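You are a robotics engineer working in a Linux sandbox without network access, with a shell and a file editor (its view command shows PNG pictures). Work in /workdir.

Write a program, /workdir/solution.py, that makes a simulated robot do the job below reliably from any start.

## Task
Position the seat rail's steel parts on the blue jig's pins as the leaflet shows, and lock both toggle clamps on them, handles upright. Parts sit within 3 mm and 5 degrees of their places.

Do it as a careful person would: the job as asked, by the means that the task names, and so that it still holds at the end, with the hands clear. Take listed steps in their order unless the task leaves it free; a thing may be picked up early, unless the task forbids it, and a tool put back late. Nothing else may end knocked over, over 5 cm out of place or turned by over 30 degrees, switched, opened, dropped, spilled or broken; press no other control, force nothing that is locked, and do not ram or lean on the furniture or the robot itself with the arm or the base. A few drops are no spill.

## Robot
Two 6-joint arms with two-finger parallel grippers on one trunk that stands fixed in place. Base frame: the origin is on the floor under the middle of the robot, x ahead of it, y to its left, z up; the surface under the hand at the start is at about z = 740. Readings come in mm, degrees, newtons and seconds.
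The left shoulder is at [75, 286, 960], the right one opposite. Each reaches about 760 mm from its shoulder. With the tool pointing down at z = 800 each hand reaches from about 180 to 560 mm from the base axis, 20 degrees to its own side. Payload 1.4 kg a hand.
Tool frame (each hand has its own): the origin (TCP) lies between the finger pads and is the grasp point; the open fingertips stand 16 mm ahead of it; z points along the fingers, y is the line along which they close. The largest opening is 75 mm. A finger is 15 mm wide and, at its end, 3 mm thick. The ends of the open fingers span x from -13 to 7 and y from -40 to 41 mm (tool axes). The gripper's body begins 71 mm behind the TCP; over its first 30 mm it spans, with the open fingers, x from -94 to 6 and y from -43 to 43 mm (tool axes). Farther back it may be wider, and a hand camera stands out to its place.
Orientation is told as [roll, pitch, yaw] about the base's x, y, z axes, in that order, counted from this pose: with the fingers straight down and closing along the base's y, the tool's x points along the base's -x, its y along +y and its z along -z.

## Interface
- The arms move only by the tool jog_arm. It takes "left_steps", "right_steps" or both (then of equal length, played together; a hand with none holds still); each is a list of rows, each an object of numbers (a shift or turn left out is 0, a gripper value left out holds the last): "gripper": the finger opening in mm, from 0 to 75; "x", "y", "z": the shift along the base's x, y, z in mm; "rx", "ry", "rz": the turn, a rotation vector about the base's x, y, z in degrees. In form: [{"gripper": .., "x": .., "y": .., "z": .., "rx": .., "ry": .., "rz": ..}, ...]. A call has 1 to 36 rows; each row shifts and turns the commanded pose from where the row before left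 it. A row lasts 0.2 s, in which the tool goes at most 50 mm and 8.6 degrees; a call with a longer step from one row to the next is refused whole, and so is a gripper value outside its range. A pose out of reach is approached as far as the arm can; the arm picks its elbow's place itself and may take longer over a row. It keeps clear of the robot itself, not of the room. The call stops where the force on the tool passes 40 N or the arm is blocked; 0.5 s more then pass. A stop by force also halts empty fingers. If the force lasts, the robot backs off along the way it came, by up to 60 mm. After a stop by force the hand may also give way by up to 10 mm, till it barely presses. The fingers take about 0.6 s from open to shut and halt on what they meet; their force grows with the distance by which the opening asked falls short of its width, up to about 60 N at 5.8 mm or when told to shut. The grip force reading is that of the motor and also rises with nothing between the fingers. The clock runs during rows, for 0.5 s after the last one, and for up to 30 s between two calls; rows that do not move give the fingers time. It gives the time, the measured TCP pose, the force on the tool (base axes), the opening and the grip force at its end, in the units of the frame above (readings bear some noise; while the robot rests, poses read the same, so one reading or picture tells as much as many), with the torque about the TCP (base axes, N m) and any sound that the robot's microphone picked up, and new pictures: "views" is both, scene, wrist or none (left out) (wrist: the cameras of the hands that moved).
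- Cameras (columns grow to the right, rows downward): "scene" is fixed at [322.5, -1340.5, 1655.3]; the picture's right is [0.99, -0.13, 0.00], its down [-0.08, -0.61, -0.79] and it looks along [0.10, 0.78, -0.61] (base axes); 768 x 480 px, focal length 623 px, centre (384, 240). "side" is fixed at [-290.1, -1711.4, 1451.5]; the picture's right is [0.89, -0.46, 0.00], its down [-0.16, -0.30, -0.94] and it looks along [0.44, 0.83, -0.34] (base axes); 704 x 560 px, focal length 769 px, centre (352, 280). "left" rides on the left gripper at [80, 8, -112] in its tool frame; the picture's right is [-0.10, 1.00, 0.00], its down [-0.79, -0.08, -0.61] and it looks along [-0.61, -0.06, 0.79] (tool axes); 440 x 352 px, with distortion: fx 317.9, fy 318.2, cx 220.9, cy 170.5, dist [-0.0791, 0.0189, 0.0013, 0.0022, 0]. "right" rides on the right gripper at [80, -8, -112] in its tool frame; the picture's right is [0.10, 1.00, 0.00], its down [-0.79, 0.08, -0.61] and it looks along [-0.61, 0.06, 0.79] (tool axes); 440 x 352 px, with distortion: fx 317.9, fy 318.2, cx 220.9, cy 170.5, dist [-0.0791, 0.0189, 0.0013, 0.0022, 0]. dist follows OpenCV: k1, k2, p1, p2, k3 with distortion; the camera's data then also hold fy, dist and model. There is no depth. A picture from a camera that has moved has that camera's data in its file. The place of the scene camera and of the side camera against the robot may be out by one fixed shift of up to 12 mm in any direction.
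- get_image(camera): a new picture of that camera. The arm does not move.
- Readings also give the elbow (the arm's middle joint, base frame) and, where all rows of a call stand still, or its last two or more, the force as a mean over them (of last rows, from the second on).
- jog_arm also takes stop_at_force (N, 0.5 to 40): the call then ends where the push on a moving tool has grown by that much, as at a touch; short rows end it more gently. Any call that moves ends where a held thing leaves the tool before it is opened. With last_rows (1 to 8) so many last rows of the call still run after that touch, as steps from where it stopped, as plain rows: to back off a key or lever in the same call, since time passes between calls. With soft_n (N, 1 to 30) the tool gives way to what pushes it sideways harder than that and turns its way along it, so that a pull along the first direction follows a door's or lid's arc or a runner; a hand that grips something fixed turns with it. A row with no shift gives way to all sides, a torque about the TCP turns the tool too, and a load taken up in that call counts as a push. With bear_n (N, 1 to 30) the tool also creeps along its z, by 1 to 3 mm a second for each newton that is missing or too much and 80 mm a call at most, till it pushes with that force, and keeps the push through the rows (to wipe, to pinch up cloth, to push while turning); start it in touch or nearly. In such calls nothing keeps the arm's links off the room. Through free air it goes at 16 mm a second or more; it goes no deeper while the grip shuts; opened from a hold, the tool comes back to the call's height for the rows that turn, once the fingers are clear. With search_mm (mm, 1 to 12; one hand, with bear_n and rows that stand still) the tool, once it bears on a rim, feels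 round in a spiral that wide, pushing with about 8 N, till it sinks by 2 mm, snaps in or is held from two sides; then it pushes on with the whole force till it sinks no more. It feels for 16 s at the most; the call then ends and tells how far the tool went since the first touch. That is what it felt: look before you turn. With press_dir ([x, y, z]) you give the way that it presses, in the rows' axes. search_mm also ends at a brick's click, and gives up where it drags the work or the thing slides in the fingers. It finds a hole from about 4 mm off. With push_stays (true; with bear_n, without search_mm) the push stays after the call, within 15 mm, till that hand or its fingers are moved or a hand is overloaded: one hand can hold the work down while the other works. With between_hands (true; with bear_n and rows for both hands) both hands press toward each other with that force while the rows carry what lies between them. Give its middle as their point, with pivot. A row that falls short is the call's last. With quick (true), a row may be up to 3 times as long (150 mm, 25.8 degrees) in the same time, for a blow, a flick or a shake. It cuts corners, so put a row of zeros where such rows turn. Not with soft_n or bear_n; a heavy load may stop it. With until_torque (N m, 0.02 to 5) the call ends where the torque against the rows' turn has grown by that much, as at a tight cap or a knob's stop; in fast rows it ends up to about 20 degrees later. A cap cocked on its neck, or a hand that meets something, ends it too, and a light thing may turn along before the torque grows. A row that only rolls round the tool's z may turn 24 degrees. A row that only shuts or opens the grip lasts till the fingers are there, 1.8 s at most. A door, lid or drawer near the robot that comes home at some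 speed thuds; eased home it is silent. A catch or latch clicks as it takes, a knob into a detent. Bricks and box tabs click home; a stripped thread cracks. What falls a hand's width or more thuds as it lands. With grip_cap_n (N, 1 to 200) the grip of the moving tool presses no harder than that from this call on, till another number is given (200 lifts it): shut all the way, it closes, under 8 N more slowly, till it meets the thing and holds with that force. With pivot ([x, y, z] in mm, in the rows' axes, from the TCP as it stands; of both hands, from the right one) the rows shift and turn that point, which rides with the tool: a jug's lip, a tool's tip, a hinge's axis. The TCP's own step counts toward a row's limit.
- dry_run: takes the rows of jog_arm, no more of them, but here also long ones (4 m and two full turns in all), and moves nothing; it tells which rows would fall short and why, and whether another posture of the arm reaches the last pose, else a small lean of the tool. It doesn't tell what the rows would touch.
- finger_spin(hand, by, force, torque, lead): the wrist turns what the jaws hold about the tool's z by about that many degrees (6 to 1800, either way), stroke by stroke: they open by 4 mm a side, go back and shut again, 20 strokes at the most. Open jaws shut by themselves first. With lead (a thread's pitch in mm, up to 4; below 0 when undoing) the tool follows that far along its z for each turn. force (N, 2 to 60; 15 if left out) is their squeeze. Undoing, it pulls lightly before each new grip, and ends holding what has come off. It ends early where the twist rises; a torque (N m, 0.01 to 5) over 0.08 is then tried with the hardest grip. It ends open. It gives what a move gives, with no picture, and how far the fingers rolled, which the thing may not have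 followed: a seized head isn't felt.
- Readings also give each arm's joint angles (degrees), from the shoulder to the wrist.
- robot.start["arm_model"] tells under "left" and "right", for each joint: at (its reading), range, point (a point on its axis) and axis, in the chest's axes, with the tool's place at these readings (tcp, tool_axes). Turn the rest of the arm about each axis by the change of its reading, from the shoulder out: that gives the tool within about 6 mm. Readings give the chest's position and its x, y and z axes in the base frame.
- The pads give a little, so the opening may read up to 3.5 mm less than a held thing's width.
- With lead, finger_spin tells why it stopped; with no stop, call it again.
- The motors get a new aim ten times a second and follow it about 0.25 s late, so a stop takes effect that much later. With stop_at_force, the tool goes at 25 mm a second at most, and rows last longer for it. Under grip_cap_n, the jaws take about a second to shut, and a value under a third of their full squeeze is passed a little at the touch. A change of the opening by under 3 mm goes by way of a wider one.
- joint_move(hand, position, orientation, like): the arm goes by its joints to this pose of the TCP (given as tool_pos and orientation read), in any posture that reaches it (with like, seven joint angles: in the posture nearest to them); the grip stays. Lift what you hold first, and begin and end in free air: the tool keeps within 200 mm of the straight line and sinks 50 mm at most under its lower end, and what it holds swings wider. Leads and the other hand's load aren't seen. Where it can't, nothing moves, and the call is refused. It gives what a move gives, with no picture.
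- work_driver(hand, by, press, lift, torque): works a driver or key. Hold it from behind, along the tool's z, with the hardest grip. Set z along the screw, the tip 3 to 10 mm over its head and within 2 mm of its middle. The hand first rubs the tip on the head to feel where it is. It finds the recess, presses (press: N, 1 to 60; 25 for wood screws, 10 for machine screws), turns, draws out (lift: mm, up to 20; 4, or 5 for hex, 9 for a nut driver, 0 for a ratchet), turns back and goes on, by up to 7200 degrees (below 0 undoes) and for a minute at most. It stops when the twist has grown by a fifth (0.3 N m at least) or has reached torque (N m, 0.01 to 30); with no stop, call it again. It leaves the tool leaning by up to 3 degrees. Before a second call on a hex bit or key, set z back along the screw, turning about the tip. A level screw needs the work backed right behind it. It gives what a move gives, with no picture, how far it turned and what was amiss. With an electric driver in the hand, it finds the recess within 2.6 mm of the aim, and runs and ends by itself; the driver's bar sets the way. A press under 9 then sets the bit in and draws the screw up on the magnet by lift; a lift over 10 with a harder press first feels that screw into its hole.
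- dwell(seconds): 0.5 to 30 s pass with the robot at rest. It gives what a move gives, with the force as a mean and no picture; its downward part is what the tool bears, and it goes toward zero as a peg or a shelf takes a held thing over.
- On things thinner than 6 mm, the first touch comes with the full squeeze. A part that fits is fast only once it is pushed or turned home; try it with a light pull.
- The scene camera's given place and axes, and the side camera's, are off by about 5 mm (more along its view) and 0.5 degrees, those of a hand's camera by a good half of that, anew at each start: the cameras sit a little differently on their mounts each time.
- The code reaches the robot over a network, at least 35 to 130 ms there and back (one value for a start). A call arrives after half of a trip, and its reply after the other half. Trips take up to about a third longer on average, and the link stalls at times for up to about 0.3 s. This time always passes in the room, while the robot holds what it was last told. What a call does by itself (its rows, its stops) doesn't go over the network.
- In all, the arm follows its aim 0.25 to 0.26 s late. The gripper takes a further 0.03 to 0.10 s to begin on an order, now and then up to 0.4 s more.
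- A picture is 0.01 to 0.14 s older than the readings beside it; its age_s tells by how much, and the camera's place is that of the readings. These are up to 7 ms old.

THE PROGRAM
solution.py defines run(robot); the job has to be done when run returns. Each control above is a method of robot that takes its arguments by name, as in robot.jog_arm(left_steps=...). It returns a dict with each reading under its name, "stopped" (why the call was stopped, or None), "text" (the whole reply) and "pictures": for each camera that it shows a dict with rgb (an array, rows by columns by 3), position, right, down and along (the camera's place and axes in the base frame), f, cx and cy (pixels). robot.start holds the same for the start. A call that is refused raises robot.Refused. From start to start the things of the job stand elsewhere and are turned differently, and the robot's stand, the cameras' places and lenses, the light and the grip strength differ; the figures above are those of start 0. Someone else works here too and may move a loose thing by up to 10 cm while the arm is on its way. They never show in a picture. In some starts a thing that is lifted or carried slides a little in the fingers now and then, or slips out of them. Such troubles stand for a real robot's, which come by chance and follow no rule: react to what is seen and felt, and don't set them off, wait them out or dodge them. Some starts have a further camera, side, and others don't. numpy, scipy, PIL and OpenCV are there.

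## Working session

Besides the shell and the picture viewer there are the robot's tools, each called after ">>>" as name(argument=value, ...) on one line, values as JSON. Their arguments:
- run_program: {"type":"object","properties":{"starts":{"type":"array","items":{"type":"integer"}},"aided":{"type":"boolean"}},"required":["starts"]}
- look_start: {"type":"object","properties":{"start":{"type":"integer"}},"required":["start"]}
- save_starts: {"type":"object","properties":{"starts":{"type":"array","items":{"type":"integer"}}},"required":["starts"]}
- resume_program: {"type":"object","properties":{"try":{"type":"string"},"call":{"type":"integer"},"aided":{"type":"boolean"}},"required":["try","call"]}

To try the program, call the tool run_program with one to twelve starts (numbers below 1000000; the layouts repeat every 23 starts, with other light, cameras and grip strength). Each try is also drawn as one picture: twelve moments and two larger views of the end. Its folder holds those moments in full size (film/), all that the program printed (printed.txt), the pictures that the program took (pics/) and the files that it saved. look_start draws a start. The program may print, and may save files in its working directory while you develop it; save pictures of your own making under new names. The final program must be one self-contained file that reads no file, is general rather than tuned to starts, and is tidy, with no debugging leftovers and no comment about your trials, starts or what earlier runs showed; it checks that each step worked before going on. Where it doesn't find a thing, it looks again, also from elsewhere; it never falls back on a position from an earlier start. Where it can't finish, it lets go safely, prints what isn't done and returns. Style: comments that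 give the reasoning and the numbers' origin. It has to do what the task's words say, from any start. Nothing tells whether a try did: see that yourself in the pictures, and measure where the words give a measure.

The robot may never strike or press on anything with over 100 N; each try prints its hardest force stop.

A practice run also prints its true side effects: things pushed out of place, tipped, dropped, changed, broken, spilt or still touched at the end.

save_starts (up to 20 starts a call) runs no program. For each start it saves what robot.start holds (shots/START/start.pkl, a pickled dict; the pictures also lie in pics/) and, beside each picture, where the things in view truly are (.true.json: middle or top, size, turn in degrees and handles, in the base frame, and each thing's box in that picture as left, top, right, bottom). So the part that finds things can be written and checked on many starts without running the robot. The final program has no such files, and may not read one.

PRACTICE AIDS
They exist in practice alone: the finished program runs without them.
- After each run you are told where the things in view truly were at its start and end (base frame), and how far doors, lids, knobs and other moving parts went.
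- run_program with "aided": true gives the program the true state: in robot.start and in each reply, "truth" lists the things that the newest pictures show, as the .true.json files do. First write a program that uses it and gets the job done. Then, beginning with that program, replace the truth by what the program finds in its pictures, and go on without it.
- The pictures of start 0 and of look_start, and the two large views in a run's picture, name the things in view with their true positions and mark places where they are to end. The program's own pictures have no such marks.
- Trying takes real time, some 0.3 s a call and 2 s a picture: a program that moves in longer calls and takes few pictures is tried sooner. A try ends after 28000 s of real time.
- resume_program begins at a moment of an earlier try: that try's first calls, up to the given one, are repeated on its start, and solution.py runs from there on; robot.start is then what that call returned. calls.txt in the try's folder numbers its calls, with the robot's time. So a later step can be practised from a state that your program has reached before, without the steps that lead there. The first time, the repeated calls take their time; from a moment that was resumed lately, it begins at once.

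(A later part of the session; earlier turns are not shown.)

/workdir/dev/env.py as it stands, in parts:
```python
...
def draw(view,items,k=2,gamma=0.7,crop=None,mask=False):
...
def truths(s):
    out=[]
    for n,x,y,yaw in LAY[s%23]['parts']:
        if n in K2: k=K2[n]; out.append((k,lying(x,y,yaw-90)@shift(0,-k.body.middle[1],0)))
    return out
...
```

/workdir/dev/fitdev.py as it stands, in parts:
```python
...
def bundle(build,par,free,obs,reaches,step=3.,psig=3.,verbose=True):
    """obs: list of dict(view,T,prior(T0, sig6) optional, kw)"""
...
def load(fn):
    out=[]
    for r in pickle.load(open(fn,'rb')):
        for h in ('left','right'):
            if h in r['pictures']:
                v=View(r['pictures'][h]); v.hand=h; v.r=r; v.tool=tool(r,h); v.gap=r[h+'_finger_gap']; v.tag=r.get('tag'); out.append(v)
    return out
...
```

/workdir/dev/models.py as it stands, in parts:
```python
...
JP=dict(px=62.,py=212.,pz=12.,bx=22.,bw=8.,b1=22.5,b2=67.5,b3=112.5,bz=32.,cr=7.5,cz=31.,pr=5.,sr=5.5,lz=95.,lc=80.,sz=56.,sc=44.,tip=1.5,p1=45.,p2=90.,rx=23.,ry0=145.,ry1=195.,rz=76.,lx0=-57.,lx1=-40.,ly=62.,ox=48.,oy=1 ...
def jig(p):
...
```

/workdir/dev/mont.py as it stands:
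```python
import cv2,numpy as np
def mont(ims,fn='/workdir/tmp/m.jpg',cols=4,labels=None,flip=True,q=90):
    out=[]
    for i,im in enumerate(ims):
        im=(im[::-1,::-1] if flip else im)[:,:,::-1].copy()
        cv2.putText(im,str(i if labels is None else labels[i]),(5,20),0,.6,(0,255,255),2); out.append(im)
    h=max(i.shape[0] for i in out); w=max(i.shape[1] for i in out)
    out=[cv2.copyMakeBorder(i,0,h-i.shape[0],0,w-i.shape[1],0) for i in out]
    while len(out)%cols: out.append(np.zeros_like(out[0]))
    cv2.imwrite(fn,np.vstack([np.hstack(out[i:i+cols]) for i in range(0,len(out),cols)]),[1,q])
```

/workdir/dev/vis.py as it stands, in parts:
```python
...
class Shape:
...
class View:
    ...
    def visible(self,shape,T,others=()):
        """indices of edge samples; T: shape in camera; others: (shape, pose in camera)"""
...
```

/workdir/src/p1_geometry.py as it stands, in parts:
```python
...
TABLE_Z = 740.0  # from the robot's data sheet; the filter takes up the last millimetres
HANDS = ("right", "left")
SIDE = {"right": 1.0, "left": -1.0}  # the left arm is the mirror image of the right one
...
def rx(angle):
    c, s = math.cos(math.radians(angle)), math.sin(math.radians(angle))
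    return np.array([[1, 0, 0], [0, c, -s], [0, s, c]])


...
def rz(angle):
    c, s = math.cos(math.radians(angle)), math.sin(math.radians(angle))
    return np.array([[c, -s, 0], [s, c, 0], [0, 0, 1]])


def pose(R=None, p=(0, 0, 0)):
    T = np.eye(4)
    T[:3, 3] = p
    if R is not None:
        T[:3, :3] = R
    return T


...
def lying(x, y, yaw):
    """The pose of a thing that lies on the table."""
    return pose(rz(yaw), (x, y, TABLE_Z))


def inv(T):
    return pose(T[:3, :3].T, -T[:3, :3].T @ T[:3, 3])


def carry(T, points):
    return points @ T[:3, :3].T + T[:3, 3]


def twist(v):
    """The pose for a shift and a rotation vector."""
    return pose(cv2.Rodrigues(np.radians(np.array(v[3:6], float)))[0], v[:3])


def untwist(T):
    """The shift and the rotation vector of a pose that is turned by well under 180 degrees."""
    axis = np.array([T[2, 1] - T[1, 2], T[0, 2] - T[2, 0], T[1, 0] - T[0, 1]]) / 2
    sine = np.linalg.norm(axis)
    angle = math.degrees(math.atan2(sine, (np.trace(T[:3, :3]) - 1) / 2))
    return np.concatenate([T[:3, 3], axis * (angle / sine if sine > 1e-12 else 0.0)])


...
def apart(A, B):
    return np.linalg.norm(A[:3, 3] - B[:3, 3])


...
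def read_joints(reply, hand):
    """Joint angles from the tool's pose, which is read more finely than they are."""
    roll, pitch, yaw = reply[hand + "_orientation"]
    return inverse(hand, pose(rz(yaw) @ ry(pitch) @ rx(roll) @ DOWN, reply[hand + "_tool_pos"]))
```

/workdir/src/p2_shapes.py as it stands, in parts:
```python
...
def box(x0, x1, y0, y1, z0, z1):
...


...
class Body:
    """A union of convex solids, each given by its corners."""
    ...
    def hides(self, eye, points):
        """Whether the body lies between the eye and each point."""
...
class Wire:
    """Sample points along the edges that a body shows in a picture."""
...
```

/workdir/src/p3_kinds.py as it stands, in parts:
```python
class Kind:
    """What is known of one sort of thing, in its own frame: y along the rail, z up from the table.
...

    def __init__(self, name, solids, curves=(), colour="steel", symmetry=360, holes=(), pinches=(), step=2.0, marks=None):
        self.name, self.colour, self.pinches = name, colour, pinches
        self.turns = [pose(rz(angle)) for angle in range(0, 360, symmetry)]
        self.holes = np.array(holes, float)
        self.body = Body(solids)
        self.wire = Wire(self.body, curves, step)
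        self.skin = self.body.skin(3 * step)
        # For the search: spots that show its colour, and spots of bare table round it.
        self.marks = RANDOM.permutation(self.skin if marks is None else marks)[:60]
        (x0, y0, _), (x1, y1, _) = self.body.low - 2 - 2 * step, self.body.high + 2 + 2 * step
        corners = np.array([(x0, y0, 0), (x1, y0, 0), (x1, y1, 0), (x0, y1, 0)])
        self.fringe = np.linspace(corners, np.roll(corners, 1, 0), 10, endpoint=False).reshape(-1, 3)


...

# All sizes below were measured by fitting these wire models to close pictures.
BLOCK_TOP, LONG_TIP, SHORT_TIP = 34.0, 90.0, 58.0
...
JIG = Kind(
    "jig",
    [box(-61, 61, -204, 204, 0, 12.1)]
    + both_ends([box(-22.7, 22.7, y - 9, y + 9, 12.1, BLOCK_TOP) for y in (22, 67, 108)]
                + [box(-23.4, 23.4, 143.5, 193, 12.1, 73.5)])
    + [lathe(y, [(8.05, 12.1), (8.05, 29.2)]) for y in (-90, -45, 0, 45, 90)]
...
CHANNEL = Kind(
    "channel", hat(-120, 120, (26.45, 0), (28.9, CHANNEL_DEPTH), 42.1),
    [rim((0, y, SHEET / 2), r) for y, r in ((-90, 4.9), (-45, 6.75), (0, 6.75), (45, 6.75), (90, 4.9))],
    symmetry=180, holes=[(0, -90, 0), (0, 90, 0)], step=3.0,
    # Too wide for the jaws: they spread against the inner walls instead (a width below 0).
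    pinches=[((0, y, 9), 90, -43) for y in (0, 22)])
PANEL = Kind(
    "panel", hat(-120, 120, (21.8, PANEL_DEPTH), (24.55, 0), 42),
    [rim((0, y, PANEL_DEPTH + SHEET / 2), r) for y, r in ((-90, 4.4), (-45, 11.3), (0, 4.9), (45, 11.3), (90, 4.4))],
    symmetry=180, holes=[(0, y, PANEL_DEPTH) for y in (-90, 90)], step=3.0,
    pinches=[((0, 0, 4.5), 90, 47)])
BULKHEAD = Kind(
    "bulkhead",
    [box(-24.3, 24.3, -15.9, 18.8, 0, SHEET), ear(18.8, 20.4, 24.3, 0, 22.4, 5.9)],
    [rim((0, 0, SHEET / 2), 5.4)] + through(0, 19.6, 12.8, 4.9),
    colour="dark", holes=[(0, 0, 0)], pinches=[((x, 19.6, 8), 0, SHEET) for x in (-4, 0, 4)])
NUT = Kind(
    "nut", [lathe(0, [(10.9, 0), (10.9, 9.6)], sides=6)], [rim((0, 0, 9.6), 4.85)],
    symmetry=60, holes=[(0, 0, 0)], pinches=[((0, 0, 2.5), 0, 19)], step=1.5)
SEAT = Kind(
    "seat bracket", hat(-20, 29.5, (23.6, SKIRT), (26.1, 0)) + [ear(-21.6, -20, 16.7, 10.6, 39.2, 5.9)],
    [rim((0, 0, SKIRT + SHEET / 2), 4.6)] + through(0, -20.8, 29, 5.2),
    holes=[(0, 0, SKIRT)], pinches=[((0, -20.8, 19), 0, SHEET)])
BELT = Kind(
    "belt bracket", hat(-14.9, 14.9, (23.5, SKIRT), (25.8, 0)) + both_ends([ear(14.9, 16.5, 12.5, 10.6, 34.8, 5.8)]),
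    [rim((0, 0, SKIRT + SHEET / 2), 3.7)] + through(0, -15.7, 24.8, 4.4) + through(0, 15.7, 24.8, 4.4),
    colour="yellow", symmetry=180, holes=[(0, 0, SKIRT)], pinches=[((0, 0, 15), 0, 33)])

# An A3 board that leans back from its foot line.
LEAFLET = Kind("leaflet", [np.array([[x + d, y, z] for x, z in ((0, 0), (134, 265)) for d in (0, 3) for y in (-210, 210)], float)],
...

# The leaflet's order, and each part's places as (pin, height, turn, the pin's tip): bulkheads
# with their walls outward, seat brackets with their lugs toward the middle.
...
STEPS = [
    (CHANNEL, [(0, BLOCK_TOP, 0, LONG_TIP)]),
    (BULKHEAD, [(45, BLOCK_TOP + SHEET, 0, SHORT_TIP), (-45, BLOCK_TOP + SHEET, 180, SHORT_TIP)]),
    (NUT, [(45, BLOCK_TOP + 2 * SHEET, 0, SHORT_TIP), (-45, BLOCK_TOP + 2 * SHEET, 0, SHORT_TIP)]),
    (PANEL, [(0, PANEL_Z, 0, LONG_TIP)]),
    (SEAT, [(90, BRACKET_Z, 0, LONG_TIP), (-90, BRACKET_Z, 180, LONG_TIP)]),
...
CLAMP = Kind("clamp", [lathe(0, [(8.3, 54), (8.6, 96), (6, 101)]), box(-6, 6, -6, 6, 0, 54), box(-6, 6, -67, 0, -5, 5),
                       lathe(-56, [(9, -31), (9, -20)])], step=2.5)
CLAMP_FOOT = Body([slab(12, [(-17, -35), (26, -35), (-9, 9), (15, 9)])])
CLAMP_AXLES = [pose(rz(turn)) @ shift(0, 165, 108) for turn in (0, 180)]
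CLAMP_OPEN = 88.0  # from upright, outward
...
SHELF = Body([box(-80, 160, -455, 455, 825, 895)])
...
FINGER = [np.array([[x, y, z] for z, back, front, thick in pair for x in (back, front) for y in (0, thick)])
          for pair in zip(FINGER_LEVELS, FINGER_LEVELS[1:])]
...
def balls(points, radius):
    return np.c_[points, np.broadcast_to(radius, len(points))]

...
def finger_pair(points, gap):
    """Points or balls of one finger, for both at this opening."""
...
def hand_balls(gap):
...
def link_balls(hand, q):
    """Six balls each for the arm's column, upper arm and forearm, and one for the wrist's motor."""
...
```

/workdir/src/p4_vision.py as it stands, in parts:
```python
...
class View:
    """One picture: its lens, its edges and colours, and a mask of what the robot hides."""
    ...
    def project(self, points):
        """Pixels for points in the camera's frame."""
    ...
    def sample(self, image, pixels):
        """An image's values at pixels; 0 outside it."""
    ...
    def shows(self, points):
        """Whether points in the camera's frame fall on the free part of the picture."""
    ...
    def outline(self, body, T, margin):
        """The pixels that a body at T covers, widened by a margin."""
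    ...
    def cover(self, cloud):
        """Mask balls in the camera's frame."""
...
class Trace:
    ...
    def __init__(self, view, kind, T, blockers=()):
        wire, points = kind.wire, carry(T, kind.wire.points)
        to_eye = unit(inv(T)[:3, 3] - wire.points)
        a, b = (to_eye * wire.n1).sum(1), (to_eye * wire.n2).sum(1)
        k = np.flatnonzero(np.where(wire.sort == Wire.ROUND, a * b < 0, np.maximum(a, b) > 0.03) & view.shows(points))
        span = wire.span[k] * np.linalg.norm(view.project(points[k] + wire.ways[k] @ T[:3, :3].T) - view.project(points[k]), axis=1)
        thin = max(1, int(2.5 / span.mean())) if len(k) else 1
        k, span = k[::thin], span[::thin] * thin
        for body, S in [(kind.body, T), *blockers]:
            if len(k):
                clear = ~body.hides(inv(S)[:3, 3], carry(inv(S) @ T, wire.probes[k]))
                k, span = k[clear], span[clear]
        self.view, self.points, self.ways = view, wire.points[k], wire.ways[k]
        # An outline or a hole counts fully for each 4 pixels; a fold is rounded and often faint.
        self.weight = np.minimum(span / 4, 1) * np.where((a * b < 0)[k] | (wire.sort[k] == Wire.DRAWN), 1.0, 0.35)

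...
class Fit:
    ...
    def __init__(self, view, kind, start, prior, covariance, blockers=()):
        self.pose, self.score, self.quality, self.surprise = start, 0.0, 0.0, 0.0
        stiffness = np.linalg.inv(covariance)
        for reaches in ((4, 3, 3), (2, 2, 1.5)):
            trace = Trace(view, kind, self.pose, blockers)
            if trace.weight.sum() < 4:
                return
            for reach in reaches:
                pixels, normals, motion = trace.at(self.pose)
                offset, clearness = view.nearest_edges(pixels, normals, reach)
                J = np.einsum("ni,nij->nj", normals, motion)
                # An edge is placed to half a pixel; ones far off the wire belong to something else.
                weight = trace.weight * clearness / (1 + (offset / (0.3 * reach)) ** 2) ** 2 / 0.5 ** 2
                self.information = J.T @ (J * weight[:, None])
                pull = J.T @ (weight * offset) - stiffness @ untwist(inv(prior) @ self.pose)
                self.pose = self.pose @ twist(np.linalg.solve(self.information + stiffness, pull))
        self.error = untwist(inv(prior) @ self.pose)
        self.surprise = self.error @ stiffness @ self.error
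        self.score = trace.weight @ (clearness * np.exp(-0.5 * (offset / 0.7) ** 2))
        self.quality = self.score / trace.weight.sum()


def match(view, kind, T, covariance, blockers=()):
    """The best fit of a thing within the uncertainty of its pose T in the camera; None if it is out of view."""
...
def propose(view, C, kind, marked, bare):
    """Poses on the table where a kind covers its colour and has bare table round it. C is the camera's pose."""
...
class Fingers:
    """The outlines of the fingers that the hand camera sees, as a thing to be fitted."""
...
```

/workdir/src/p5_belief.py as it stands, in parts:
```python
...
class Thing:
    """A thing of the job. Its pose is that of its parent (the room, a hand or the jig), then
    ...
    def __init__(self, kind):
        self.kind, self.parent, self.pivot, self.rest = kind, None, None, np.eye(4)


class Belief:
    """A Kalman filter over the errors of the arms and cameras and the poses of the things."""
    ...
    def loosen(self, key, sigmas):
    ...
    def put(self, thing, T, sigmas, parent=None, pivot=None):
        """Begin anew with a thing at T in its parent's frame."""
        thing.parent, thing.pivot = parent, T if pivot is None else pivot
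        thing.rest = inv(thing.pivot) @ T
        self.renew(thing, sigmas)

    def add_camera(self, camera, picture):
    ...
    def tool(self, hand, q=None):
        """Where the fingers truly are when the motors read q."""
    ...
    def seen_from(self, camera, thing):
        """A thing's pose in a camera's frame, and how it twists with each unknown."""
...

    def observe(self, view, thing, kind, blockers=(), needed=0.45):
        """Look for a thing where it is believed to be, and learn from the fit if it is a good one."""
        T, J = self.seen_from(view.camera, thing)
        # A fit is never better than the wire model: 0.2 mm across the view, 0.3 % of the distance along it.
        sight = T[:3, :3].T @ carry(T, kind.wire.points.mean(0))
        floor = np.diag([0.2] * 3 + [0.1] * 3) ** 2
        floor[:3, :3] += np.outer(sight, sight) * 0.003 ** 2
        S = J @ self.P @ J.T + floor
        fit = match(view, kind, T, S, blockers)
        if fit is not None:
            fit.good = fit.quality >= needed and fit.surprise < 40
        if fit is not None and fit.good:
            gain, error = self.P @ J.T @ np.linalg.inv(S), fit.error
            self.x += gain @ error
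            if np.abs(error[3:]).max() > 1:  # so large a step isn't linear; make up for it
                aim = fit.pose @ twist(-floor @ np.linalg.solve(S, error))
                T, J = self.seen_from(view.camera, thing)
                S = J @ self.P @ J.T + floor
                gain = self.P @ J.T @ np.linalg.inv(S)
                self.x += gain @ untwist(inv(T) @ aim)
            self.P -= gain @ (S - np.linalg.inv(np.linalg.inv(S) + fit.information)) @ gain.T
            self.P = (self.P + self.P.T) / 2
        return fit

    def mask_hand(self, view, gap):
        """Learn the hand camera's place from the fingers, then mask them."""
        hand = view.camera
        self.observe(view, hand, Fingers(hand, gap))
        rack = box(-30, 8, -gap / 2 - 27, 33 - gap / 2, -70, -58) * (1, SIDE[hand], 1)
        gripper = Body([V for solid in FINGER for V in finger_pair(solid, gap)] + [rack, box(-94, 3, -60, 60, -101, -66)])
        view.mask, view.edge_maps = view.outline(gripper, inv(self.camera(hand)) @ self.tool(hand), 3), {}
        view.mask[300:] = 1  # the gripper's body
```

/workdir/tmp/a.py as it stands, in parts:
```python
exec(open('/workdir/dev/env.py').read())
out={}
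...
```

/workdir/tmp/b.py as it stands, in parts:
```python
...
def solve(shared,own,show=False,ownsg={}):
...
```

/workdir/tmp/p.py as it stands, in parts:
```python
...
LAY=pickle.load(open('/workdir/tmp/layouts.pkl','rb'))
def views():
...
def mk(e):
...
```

View /workdir/tmp/m.jpg

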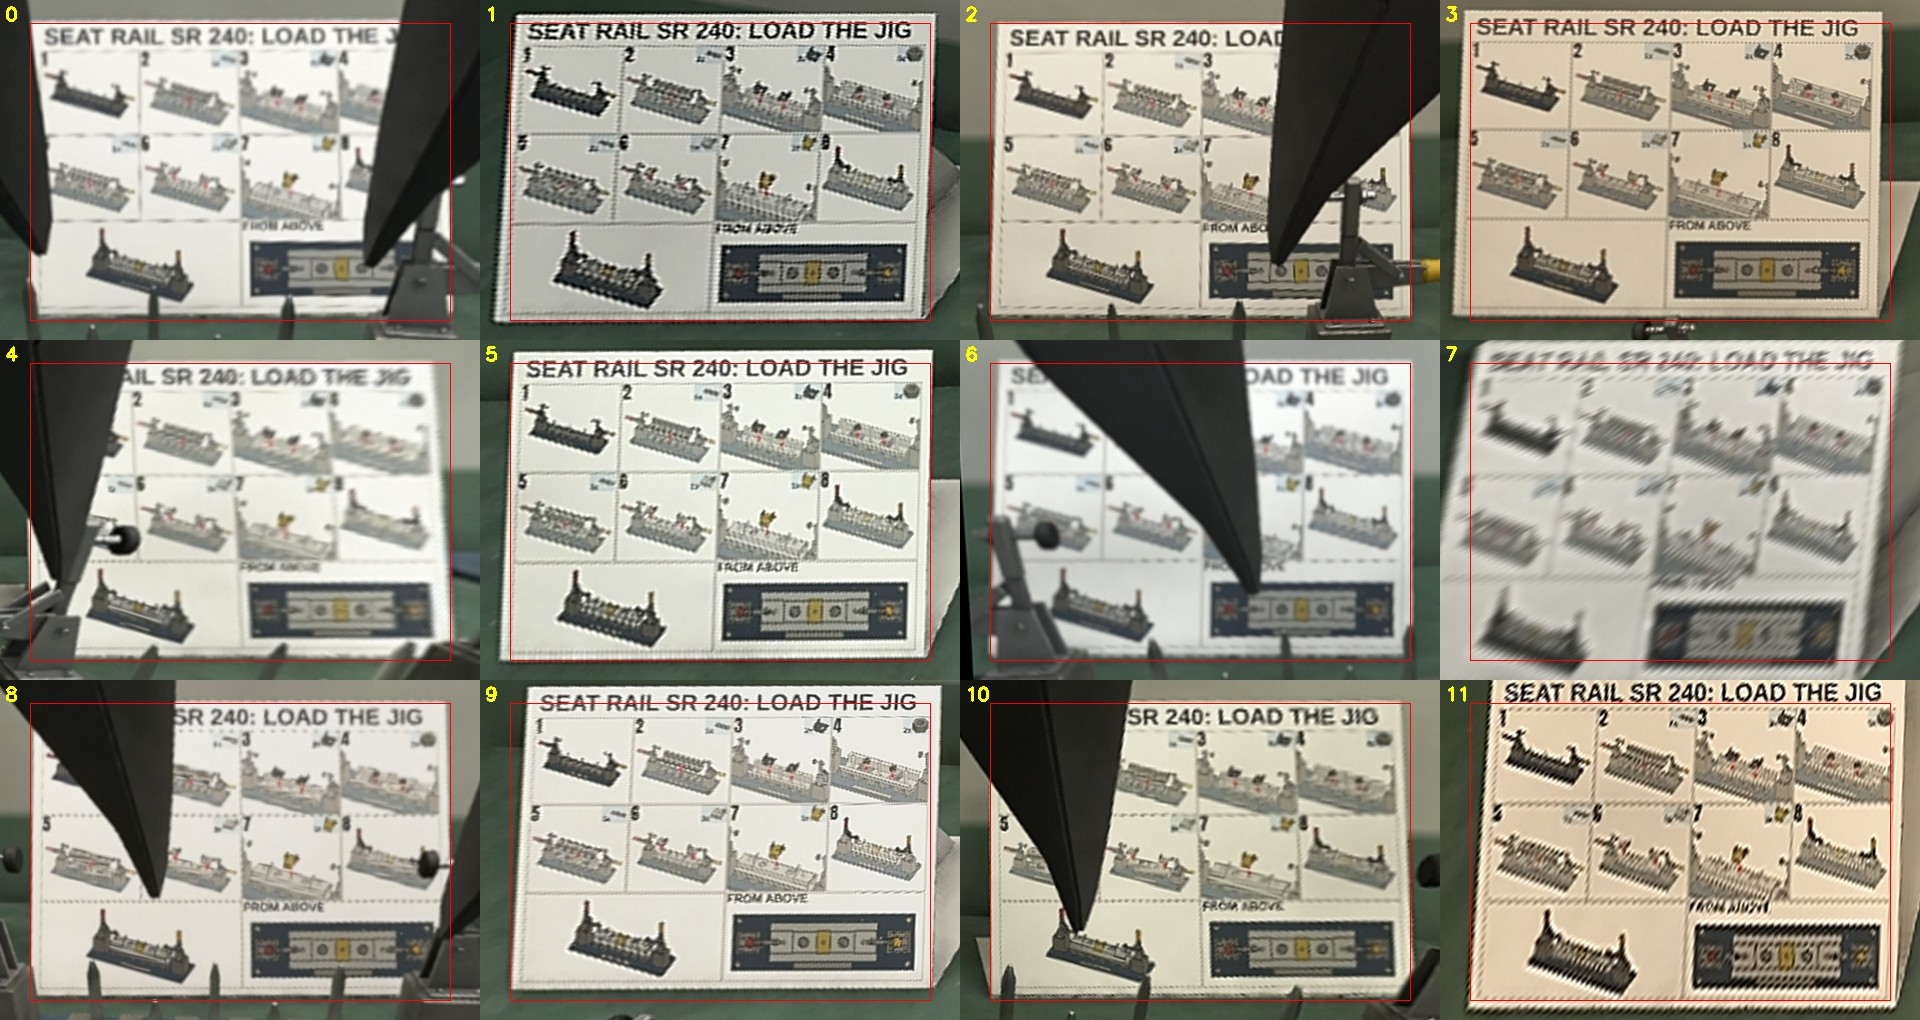

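```bash
cd /workdir && cat > tmp/e.py <<'EOF'
exec(open('/workdir/tmp/p.py').read().split("things=")[0])
def leaf(p):
    a=np.array([p['tx'],0,p['tz']]); L=np.linalg.norm(a); u=a/L; n=np.array([-u[2],0,u[0]])
    S=[np.array([[x+d,y,z] for x,z in ((0,0),(p['tx'],p['tz'])) for d in (0,1.5) for y in (-p['w'],p['w'])],float)]
    R=[(p['y0'],p['s0']),(p['y1'],p['s0']),(p['y1'],p['s1']),(p['y0'],p['s1']),(p['y0'],p['s0'])]
    return S,[(np.array([u*s+[0,y,0]+.2*n for y,s in R]),n)]
p=dict(tx=146.,tz=265.,w=210.,y0=-9.,y1=-195.,s0=24.,s1=80.); obs=[]; LP={}
for s in (0,5,9,12,13,22):
    t=[t for t in pickle.load(open(f'runs/010_start{s}/log.pkl','rb'))['truth'] if 'leaf' in t['name']][0]
    LP[s]=pose(rz(t['yaw']+90),[*t['centre'][:2],740])@pose(None,[-96.5,0,0])
sh=Shape(*leaf(p),step=6); J=Shape(*jig(JP),step=20)
for s,e in views():
    T=inv(e['cam'])@LP[s]; v=mk(e); Tj=inv(e['cam'])@pose(None,[*LAY[s]['jig'][:2],740])
    k,_=v.visible(sh,T,[(J,Tj)])
    if len(k)>.3*len(sh.X): obs.append(dict(view=v,T=T,others=[(J,Tj)],prior=(T,[2,2,1,.1,.1,.5])))
print(len(obs))
p=bundle(leaf,p,list(p),obs,[6,6,5,4,4,3,3,2,2],step=5,psig=20)
print(np.mean([o['q'] for o in obs]),np.mean([(inv(o['prior'][0])@o['T'])[:3,3] for o in obs],0))
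EOF
OMP_NUM_THREADS=1 python3 tmp/e.py
```

```text
60
rms 0.20 tx=150.87(0.20), tz=265.61(0.12), w=213.09(0.08), y0=-9.75(0.07), y1=-193.43(0.10), s0=19.55(0.04), s1=74.32(0.05)
0.9198374926923518 [ 3.58 -1.61  2.12]
```

```bash
cd /workdir && python3 - <<'EOF'
s=open('src/p3_kinds.py').read()
a=s.index('# An A3 board'); b=s.index("# The leaflet's order")
s=s[:a]+'''
def on_board(spots):
    """Points of the leaflet from (across, up its face); it leans back by 29.6 degrees from its foot line."""
    return np.array([(0.494 * up, across, 0.869 * up) for across, up in spots])


LEAFLET = Kind(
    "leaflet", [np.vstack([on_board(itertools.product((-213, 213), (0, 305))) + (d, 0, 0) for d in (0, 1.5)])],
    [(on_board([(-10, 19.5), (-193.4, 19.5), (-193.4, 74.3), (-10, 74.3), (-10, 19.5)]), np.array([-0.869, 0, 0.494]))],  # its dark plan view
    colour="white", step=7.0, marks=on_board(itertools.product(range(-200, 201, 50), (8, 100, 190, 295))),
    fringe=np.vstack([on_board(itertools.product((-230, 230), range(0, 200, 25))), [(-18, y, 0) for y in range(-210, 211, 30)]]))

'''+s[b:]
s=s.replace("step=2.0, marks=None):","step=2.0, marks=None, fringe=None):")
s=s.replace("self.fringe = np.linspace(corners, np.roll(corners, 1, 0), 10, endpoint=False).reshape(-1, 3)","self.fringe = np.vstack(np.linspace(corners, np.roll(corners, 1, 0), 10, endpoint=False)) if fringe is None else fringe")
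open('src/p3_kinds.py','w').write(s)

s=open('src/p5_belief.py').read()
a=s.index('    def observe('); b=s.index('    def mask_hand(')
s=s[:a]+'''    def sight(self, view, thing, kind, blockers=(), doubt=None):
        """Fit a thing about where it is believed to be, or within a further doubt; None if it is out of view."""
        T, J = self.seen_from(view.camera, thing)
        # A fit is never better than the wire model: 0.2 mm across the view, 0.3 % of the distance along it.
        line = T[:3, :3].T @ carry(T, kind.wire.points.mean(0))
        floor = np.diag([0.2] * 3 + [0.1] * 3) ** 2
        floor[:3, :3] += np.outer(line, line) * 0.003 ** 2
        extra = 0 if doubt is None else J[:, self.slots[thing]] * np.square(doubt) @ J[:, self.slots[thing]].T
        fit = match(view, kind, T, J @ self.P @ J.T + floor + extra, blockers)
        if fit is not None:
            fit.floor, fit.doubt = floor, doubt
        return fit

    def learn(self, camera, thing, fit):
        """The filter's update from a fit."""
        if fit.doubt is not None:
            self.loosen(thing, fit.doubt)
        T, J = self.seen_from(camera, thing)
        S, error = J @ self.P @ J.T + fit.floor, untwist(inv(T) @ fit.pose)
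        gain = self.P @ J.T @ np.linalg.inv(S)
        self.x += gain @ error
        if np.abs(error[3:]).max() > 1:  # so large a step isn't linear; make up for it
            aim = fit.pose @ twist(-fit.floor @ np.linalg.solve(S, error))
            T, J = self.seen_from(camera, thing)
            S = J @ self.P @ J.T + fit.floor
            gain = self.P @ J.T @ np.linalg.inv(S)
            self.x += gain @ untwist(inv(T) @ aim)
        self.P -= gain @ (S - np.linalg.inv(np.linalg.inv(S) + fit.information)) @ gain.T
        self.P = (self.P + self.P.T) / 2


'''
s=s.replace('''        self.kind, self.parent, self.pivot, self.rest = kind, None, None, np.eye(4)
''','''        self.kind, self.parent, self.pivot, self.rest = kind, None, np.eye(4), np.eye(4)
        self.known = False  # found, and not missed since
        self.fit = None  # its good fit in the newest picture, if there was one
''')
s=s.replace('''        thing.parent, thing.pivot = parent, T if pivot is None else pivot
''','''        thing.parent, thing.pivot, thing.known = parent, T if pivot is None else pivot, True
''')
open('src/p5_belief.py','w').write(s)
EOF
cat > src/p7_room.py <<'EOF'
# ------------------------------------------------------------------------------ room

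class Room:
    """The things of the job: finds them, keeps track of them and tells how near an arm comes to them."""

    # The table in front of the robot's shelf, as far as the arms could reach.
    CELLS = np.array([(x, y, TABLE_Z) for x in range(170, 840, 20) for y in range(-760, 761, 20)])
    ZONE = Body([box(160, 850, -770, 770, TABLE_Z, TABLE_Z + 40)])
    # Spreads (mm and degrees) of a thing that has just been noticed on the table, and of
    # how far one may have been nudged there or have slid in the fingers since the last look.
    NOTICED = np.array([5, 5, 0.3, 0.1, 0.1, 8])
    NUDGED = np.array([8, 8, 0.1, 0.1, 0.1, 10])
    SLID = np.array([4, 1.5, 4, 4, 8, 4])

    def __init__(self, robot, arms):
        self.robot, self.arms = robot, arms
        self.belief = Belief({hand: arm.q for hand, arm in arms.items()})
        self.jig, self.leaflet, self.clamps = Thing(JIG), Thing(LEAFLET), [Thing(CLAMP), Thing(CLAMP)]
        self.parts = [Thing(kind) for kind, places in STEPS for _ in places]
        self.unseen = np.ones(len(self.CELLS))  # how likely each cell is to hold a missing thing
        self.views = {}  # each camera's newest view

    def place(self, thing):
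        return self.belief.place(thing)

    def missing(self):
        return [thing for thing in [self.jig, self.leaflet] + self.parts if not thing.known]

    def held(self, hand):
        return next((part for part in self.parts if part.known and part.parent == hand), None)

    def lose(self, thing):
        """A thing isn't where it was. It was moved by 100 mm at most, or fell not much farther."""
        distance = np.linalg.norm(self.CELLS[:, :2] - self.place(thing)[:2, 3], axis=1)
        self.unseen = np.maximum(self.unseen, 0.02 + np.exp(-0.5 * (distance / 90) ** 2))
        thing.known, thing.parent = False, None

    def solids(self, skip=()):
        """Each known obstacle's body and pose."""
        things = [self.jig, self.leaflet] + self.clamps + self.parts
        feet = [(CLAMP_FOOT, self.place(self.jig) @ axle) for axle in CLAMP_AXLES if self.jig.known]
        return [(thing.kind.body, self.place(thing)) for thing in things if thing.known and thing not in skip] + feet

    def arm_cloud(self, hand):
        cloud = hand_balls(self.arms[hand].gap)
        return np.vstack([balls(carry(self.belief.tool(hand), cloud[:, :3]), cloud[:, 3]), link_balls(hand, self.arms[hand].q)])

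    def look(self, camera, doubts={}):
        """Take a picture and learn from it all that it shows. doubts: how far some things may be off."""
        picture = self.robot.get_image(camera=camera)["pictures"][camera]
        if camera not in self.belief.mounts:
            self.belief.add_camera(camera, picture)
        view = self.views[camera] = View(camera, picture)
        self.mask_robot(view)
        # The jig comes first: it tells the most about where the camera is.
        things = [self.jig] + self.parts + self.clamps + [self.leaflet]
        for thing in things:
            thing.fit = None
            if thing.known:
                self.track(view, thing, doubts.get(thing, self.SLID if thing.parent == camera else None))
        if self.missing():
            self.search(view)
        return view

    def mask_robot(self, view):
        camera, belief = view.camera, self.belief
        if camera in HANDS:
            gap = self.arms[camera].gap
            if gap > 60 and not self.held(camera):  # the open fingers tell how the camera sits on the hand
                fit = belief.sight(view, camera, Fingers(camera, gap))
                if fit and fit.quality > 0.5:
                    belief.learn(camera, camera, fit)
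            rack = box(-30, 8, -gap / 2 - 27, 33 - gap / 2, -70, -58) * (1, SIDE[camera], 1)
            gripper = Body([V for solid in FINGER for V in finger_pair(solid, gap)] + [rack, box(-94, 3, -60, 60, -101, -66)])
            view.mask |= view.outline(gripper, inv(belief.camera(camera)) @ belief.tool(camera), 3)
            view.mask[300:] = 1  # the gripper's body
        C = inv(belief.camera(camera))
        view.mask |= view.outline(SHELF, C, 4)
        for hand in HANDS:
            cloud = link_balls(hand, belief.q[hand])[:12] if hand == camera else self.arm_cloud(hand)
            view.cover(balls(carry(C, cloud[:, :3]), cloud[:, 3]))
        view.edge_maps = {}

    def blockers(self, camera, thing):
        """The other bodies that may stand between a camera and a thing, in the camera's frame."""
        C = inv(self.belief.camera(camera))
        aim, found = carry(C @ self.place(thing), thing.kind.body.middle), []
        for body, T in self.solids(skip=[thing]):
            middle = carry(C @ T, body.middle)
            nearest = aim * np.clip(middle @ aim / (aim @ aim), 0, 1)
            if np.linalg.norm(middle - nearest) < body.radius + thing.kind.body.radius:
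                found.append((body, C @ T))
        return found

    def track(self, view, thing, doubt):
        """Fit a known thing. A loose one that should be in plain view and isn't is lost."""
        belief, kind = self.belief, thing.kind
        points = carry(inv(belief.camera(view.camera)) @ self.place(thing), kind.skin)
        shown, distance = view.shows(points).mean(), np.linalg.norm(points.mean(0))
        if shown == 0 or (kind.body.radius * view.focal[0] / distance < 7):  # too small to be fitted
            return
        blockers = self.blockers(view.camera, thing)
        fit = belief.sight(view, thing, kind, blockers)
        loose = thing in self.parts and thing.parent is None
        if doubt is None and loose and fit and not fit.good:
            doubt = self.NUDGED
        if doubt is not None:
            other = belief.sight(view, thing, kind, blockers, doubt)
            if other and other.good and not (fit and fit.good and other.score < 1.1 * fit.score + 2):
                fit = other
        if fit and fit.good:
            belief.learn(view.camera, thing, fit)
            thing.fit = fit
        elif loose and fit and fit.share > 0.6 and distance < 400:
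            self.lose(thing)

    def search(self, view):
        """Look for the missing things in what is left of a picture."""
        belief, camera = self.belief, view.camera
        cells = carry(inv(belief.camera(camera)), self.CELLS)
        if view.shows(cells).sum() < 20:
            return
        colours = view.colours(view.project(cells[view.shows(cells)]))
        # Big things first, so that their holes and corners aren't taken for small ones.
        for kinds in ([JIG], [LEAFLET], [CHANNEL, PANEL], [SEAT, BELT, BULKHEAD], [NUT]):
            while (kinds := [kind for kind in kinds if any(thing.kind is kind for thing in self.missing())]):
                finds = [find for kind in kinds for find in self.candidates(view, kind, colours)]
                if not finds:
                    break
                _, thing, T = max(finds, key=lambda find: find[0])
                belief.put(thing, T, self.NOTICED)
                self.track(view, thing, None)
                if thing.fit is None:
                    thing.known = False
                    break
                if thing is self.jig:
                    for clamp, axle in zip(self.clamps, CLAMP_AXLES):
                        belief.put(clamp, axle @ pose(rx(-CLAMP_OPEN)), [0.3, 0.3, 0.3, 2, 0.2, 0.2], parent=thing)
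        # Bare table holds nothing. Where something odd shows, a closer look may tell more.
        C = inv(belief.camera(camera))
        cells = carry(C, self.CELLS)
        known = sum(view.outline(body, C @ T, 2) for body, T in self.solids()) > 0
        odd = cv2.dilate(((colours["bare"] < 0.5) & ~known).astype(np.uint8), np.ones((13, 13), np.uint8))
        open_cells = view.shows(cells) & ~view.sample(known, view.project(cells))
        self.unseen *= np.where(open_cells, np.where(view.sample(odd, view.project(cells)), 0.6, 0.1), 1.0)

    def candidates(self, view, kind, colours):
        """Places in a picture where both the edges and the colours are those of a kind: (score, thing, pose)."""
        belief, camera = self.belief, view.camera
        C, thing = belief.camera(camera), next(thing for thing in self.missing() if thing.kind is kind)
        hidden = (view.mask + sum(view.outline(body, inv(C) @ T, 2) for body, T in self.solids())) > 0
        zone = view.outline(self.ZONE, inv(C), 0) if kind is not LEAFLET else 1
        marked, bare = np.where(hidden, 0.3, colours[kind.colour] * zone), np.where(hidden, 0.6, colours["bare"])
        finds = []
        for T in propose(view, C, kind, marked, bare):
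            if kind.body.radius * view.focal[0] / apart(T, C) < 7 or (kind is LEAFLET and T[:2, 0] @ T[:2, 3] < 0):
                continue  # too small to be told apart, or a leaflet that faces away from the robot
            belief.put(thing, T, self.NOTICED)
            fit = belief.sight(view, thing, kind, self.blockers(camera, thing))
            thing.known = False
            if fit and fit.quality > 0.55 and fit.share > 0.5:
                inside, around = (view.project(carry(fit.pose, spots)) for spots in (kind.marks, kind.fringe))
                if view.sample(marked, inside).mean() * view.sample(bare, around).mean() > 0.25:
                    found = T @ inv(inv(C) @ T) @ fit.pose
                    finds.append((fit.score * fit.quality, thing, lying(*found[:2, 3], math.degrees(math.atan2(found[1, 0], found[0, 0])))))
        return finds


EOF
python3 - <<'EOF'
s=open('/workdir/src/p4_vision.py').read()
s=s.replace('''        k = np.flatnonzero(np.where(wire.sort == Wire.ROUND, a * b < 0, np.maximum(a, b) > 0.03) & view.shows(points))
''','''        facing = np.where(wire.sort == Wire.ROUND, a * b < 0, np.maximum(a, b) > 0.03)
        k = np.flatnonzero(facing & view.shows(points))
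''')
s=s.replace('''        for body, S in [(kind.body, T), *blockers]:
            if len(k):
                clear = ~body.hides(inv(S)[:3, 3], carry(inv(S) @ T, wire.probes[k]))
                k, span = k[clear], span[clear]
''','''        self.share = thin * len(k) / max(facing.sum(), 1)  # how much of it isn't hidden by other things
        for body, S in [(kind.body, T), *blockers]:
            if len(k):
                clear = ~body.hides(inv(S)[:3, 3], carry(inv(S) @ T, wire.probes[k]))
                k, span, self.share = k[clear], span[clear], self.share * (1 if S is T else clear.mean())
''')
s=s.replace("self.pose, self.score, self.quality, self.surprise = start, 0.0, 0.0, 0.0","self.pose, self.score, self.quality, self.surprise, self.share, self.good = start, 0.0, 0.0, 0.0, 0.0, False")
s=s.replace('''        self.error = untwist(inv(prior) @ self.pose)
        self.surprise = self.error @ stiffness @ self.error
''','''        error = untwist(inv(prior) @ self.pose)
        self.surprise, self.share = error @ stiffness @ error, trace.share
''')
s=s.replace('''        self.quality = self.score / trace.weight.sum()
''','''        self.quality = self.score / trace.weight.sum()
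        # True fits have edges along 55 to 85 % of the wire, false ones along less than 45 %.
        self.good = self.quality > 0.45 and self.surprise < 40
''')
open('/workdir/src/p4_vision.py','w').write(s)
s=open('/workdir/src/p7_room.py').read()
s=s.replace("found = T @ inv(inv(C) @ T) @ fit.pose","found = C @ fit.pose")
open('/workdir/src/p7_room.py','w').write(s)
EOF
cat > tmp/d.py <<'EOF'
exec(open('/workdir/dev/env.py').read())
class A: pass
class R:
    def get_image(self,camera): return {'pictures':{camera:self.pic}}
def report(room,s):
    J=room.place(room.jig); D=lying(*LAY[s%23]['jig'])@inv(J) if room.jig.known else np.eye(4); out=[]
    if room.jig.known and J[0,0]<0: D=lying(*LAY[s%23]['jig'])@pose(rz(180))@inv(J); out.append('FLIP')
    for p in room.parts:
        if p.known:
            e=min((untwist(inv(T@t)@D@room.place(p)) for k,T in truths(s) if k is p.kind for t in k.turns if np.trace((inv(T@t)@D@room.place(p))[:3,:3])>-.9),key=lambda e:np.abs(e).sum(),default=np.full(6,99.))
            d=np.linalg.norm(e[:2]); out.append('%s %.0f/%.0f%s'%(p.kind.name[:3],d,abs(e[5]),' BAD' if d>12 or abs(e[5])>20 else ''))
    return ('J ' if room.jig.known else '- ')+('L ' if room.leaflet.known else '- ')+', '.join(out)
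if __name__=='__main__':
  ims=[]
  for s in range(int(sys.argv[1]),int(sys.argv[2])):
    st=pickle.load(open(f'/workdir/shots/{s}/start.pkl','rb')); r=R(); r.pic=st['pictures']['scene']; arms={h:A() for h in HANDS}
    for h in HANDS: arms[h].q=read_joints(st,h); arms[h].gap=75
    room=Room(r,arms); t0=time.time(); v=room.look('scene'); print(s,'%.1f'%(time.time()-t0),report(room,s),flush=True)
    ims.append(draw(v,[(t.kind,inv(room.belief.camera('scene'))@room.place(t)) for t in [room.jig,room.leaflet]+room.parts if t.known],k=1,mask=True))
  mont([cv2.resize(i,None,fx=.8,fy=.8,interpolation=cv2.INTER_AREA) for i in ims],f'/workdir/tmp/m{sys.argv[1]}.jpg',cols=3,flip=False)
EOF
export OMP_NUM_THREADS=1; python3 tmp/d.py 0 12 > tmp/o1.txt 2>&1 & python3 tmp/d.py 12 24 > tmp/o2.txt 2>&1; wait; cat tmp/o1.txt tmp/o2.txt
```

```text
0 23.7 J - cha 2/0, bul 1/0, bul 0/2, pan 0/0, sea 1/0, sea 1/1, bel 0/0
1 24.6 J - cha 1/0, bul 1/1, bul 1/0, nut 0/6, pan 0/0, sea 0/0, sea 2/1, bel 1/1
2 18.5 J L cha 1/0, bul 1/0, bul 2/0, nut 1/19, nut 1/11, pan 1/0, sea 0/0, bel 2/4
3 16.7 J L bul 1/0, bul 91/9 BAD, nut 2/25 BAD, pan 2/0, sea 2/1, bel 3/2
4 17.8 J L bul 1/1, bul 74/146 BAD, pan 0/0, sea 1/0, sea 0/0, bel 1/1
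5 21.3 J L cha 2/0, bul 2/0, bul 2/0, nut 0/3, pan 2/0, sea 1/1, bel 2/1
6 22.7 J L FLIP, bul 1/1, bul 1/0, nut 0/3, pan 1/0, sea 2/0, sea 299/29 BAD, bel 1/0
7 14.5 - L cha 11/0, nut 8/0, nut 66/6 BAD, pan 9/0, sea 8/1, sea 9/0, bel 8/1
8 21.9 - L cha 30/0 BAD, bul 33/1 BAD, pan 34/0 BAD, sea 31/1 BAD, sea 34/0 BAD, bel 32/2 BAD
9 17.9 J L FLIP, cha 2/0, bul 1/0, nut 1/5, pan 0/0, sea 1/0, sea 0/1, bel 1/0
10 24.6 J L cha 1/0, bul 1/0, bul 1/1, pan 1/0, sea 1/1, sea 1/1, bel 2/0
11 26.7 J L cha 2/0, bul 0/0, bul 1/0, nut 1/9, nut 1/6, pan 1/1, sea 2/1, bel 1/1
12 21.9 J - cha 1/0, bul 0/0, bul 18/141 BAD, pan 1/0, sea 1/1, bel 1/2
13 20.7 J L cha 1/0, bul 1/0, bul 1/0, nut 2/2, nut 0/19, pan 1/0, sea 1/1, bel 3/2
14 22.0 J - FLIP, bul 0/0, bul 1/1, nut 1/17, pan 1/1, sea 1/0, sea 3/0, bel 1/0
15 21.9 J L cha 1/0, bul 1/1, bul 1/1, nut 2/9, nut 1/13, pan 1/0, sea 1/0, bel 1/0
16 17.7 J - cha 0/0, bul 1/0, bul 1/1, nut 1/15, nut 1/4, pan 1/0, sea 0/0, sea 1/0, bel 1/2
17 16.4 J L cha 0/0, bul 1/1, bul 1/3, nut 1/6, nut 1/10, pan 1/0, sea 1/1, sea 0/0, bel 2/1
18 21.1 J L cha 1/0, bul 1/0, bul 2/0, nut 1/22 BAD, sea 1/2, sea 658/14 BAD, bel 1/1
19 19.3 J L FLIP, cha 2/1, bul 1/1, bul 0/0, pan 1/0, sea 1/0, sea 2/0, bel 0/0
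20 26.6 J L cha 2/0, bul 3/0, bul 2/0, nut 2/2, nut 2/18, pan 2/0, sea 1/0, bel 2/3
21 22.3 J L FLIP, cha 1/0, nut 1/2, nut 1/4, sea 3/1, sea 1/0, bel 1/2
22 23.3 J L cha 1/0, bul 0/0, bul 1/1, nut 1/1, pan 1/0, sea 787/90 BAD, sea 2/0, bel 1/1
23 22.2 J L bul 1/1, bul 0/1, pan 1/1, sea 1/0, bel 1/0
```

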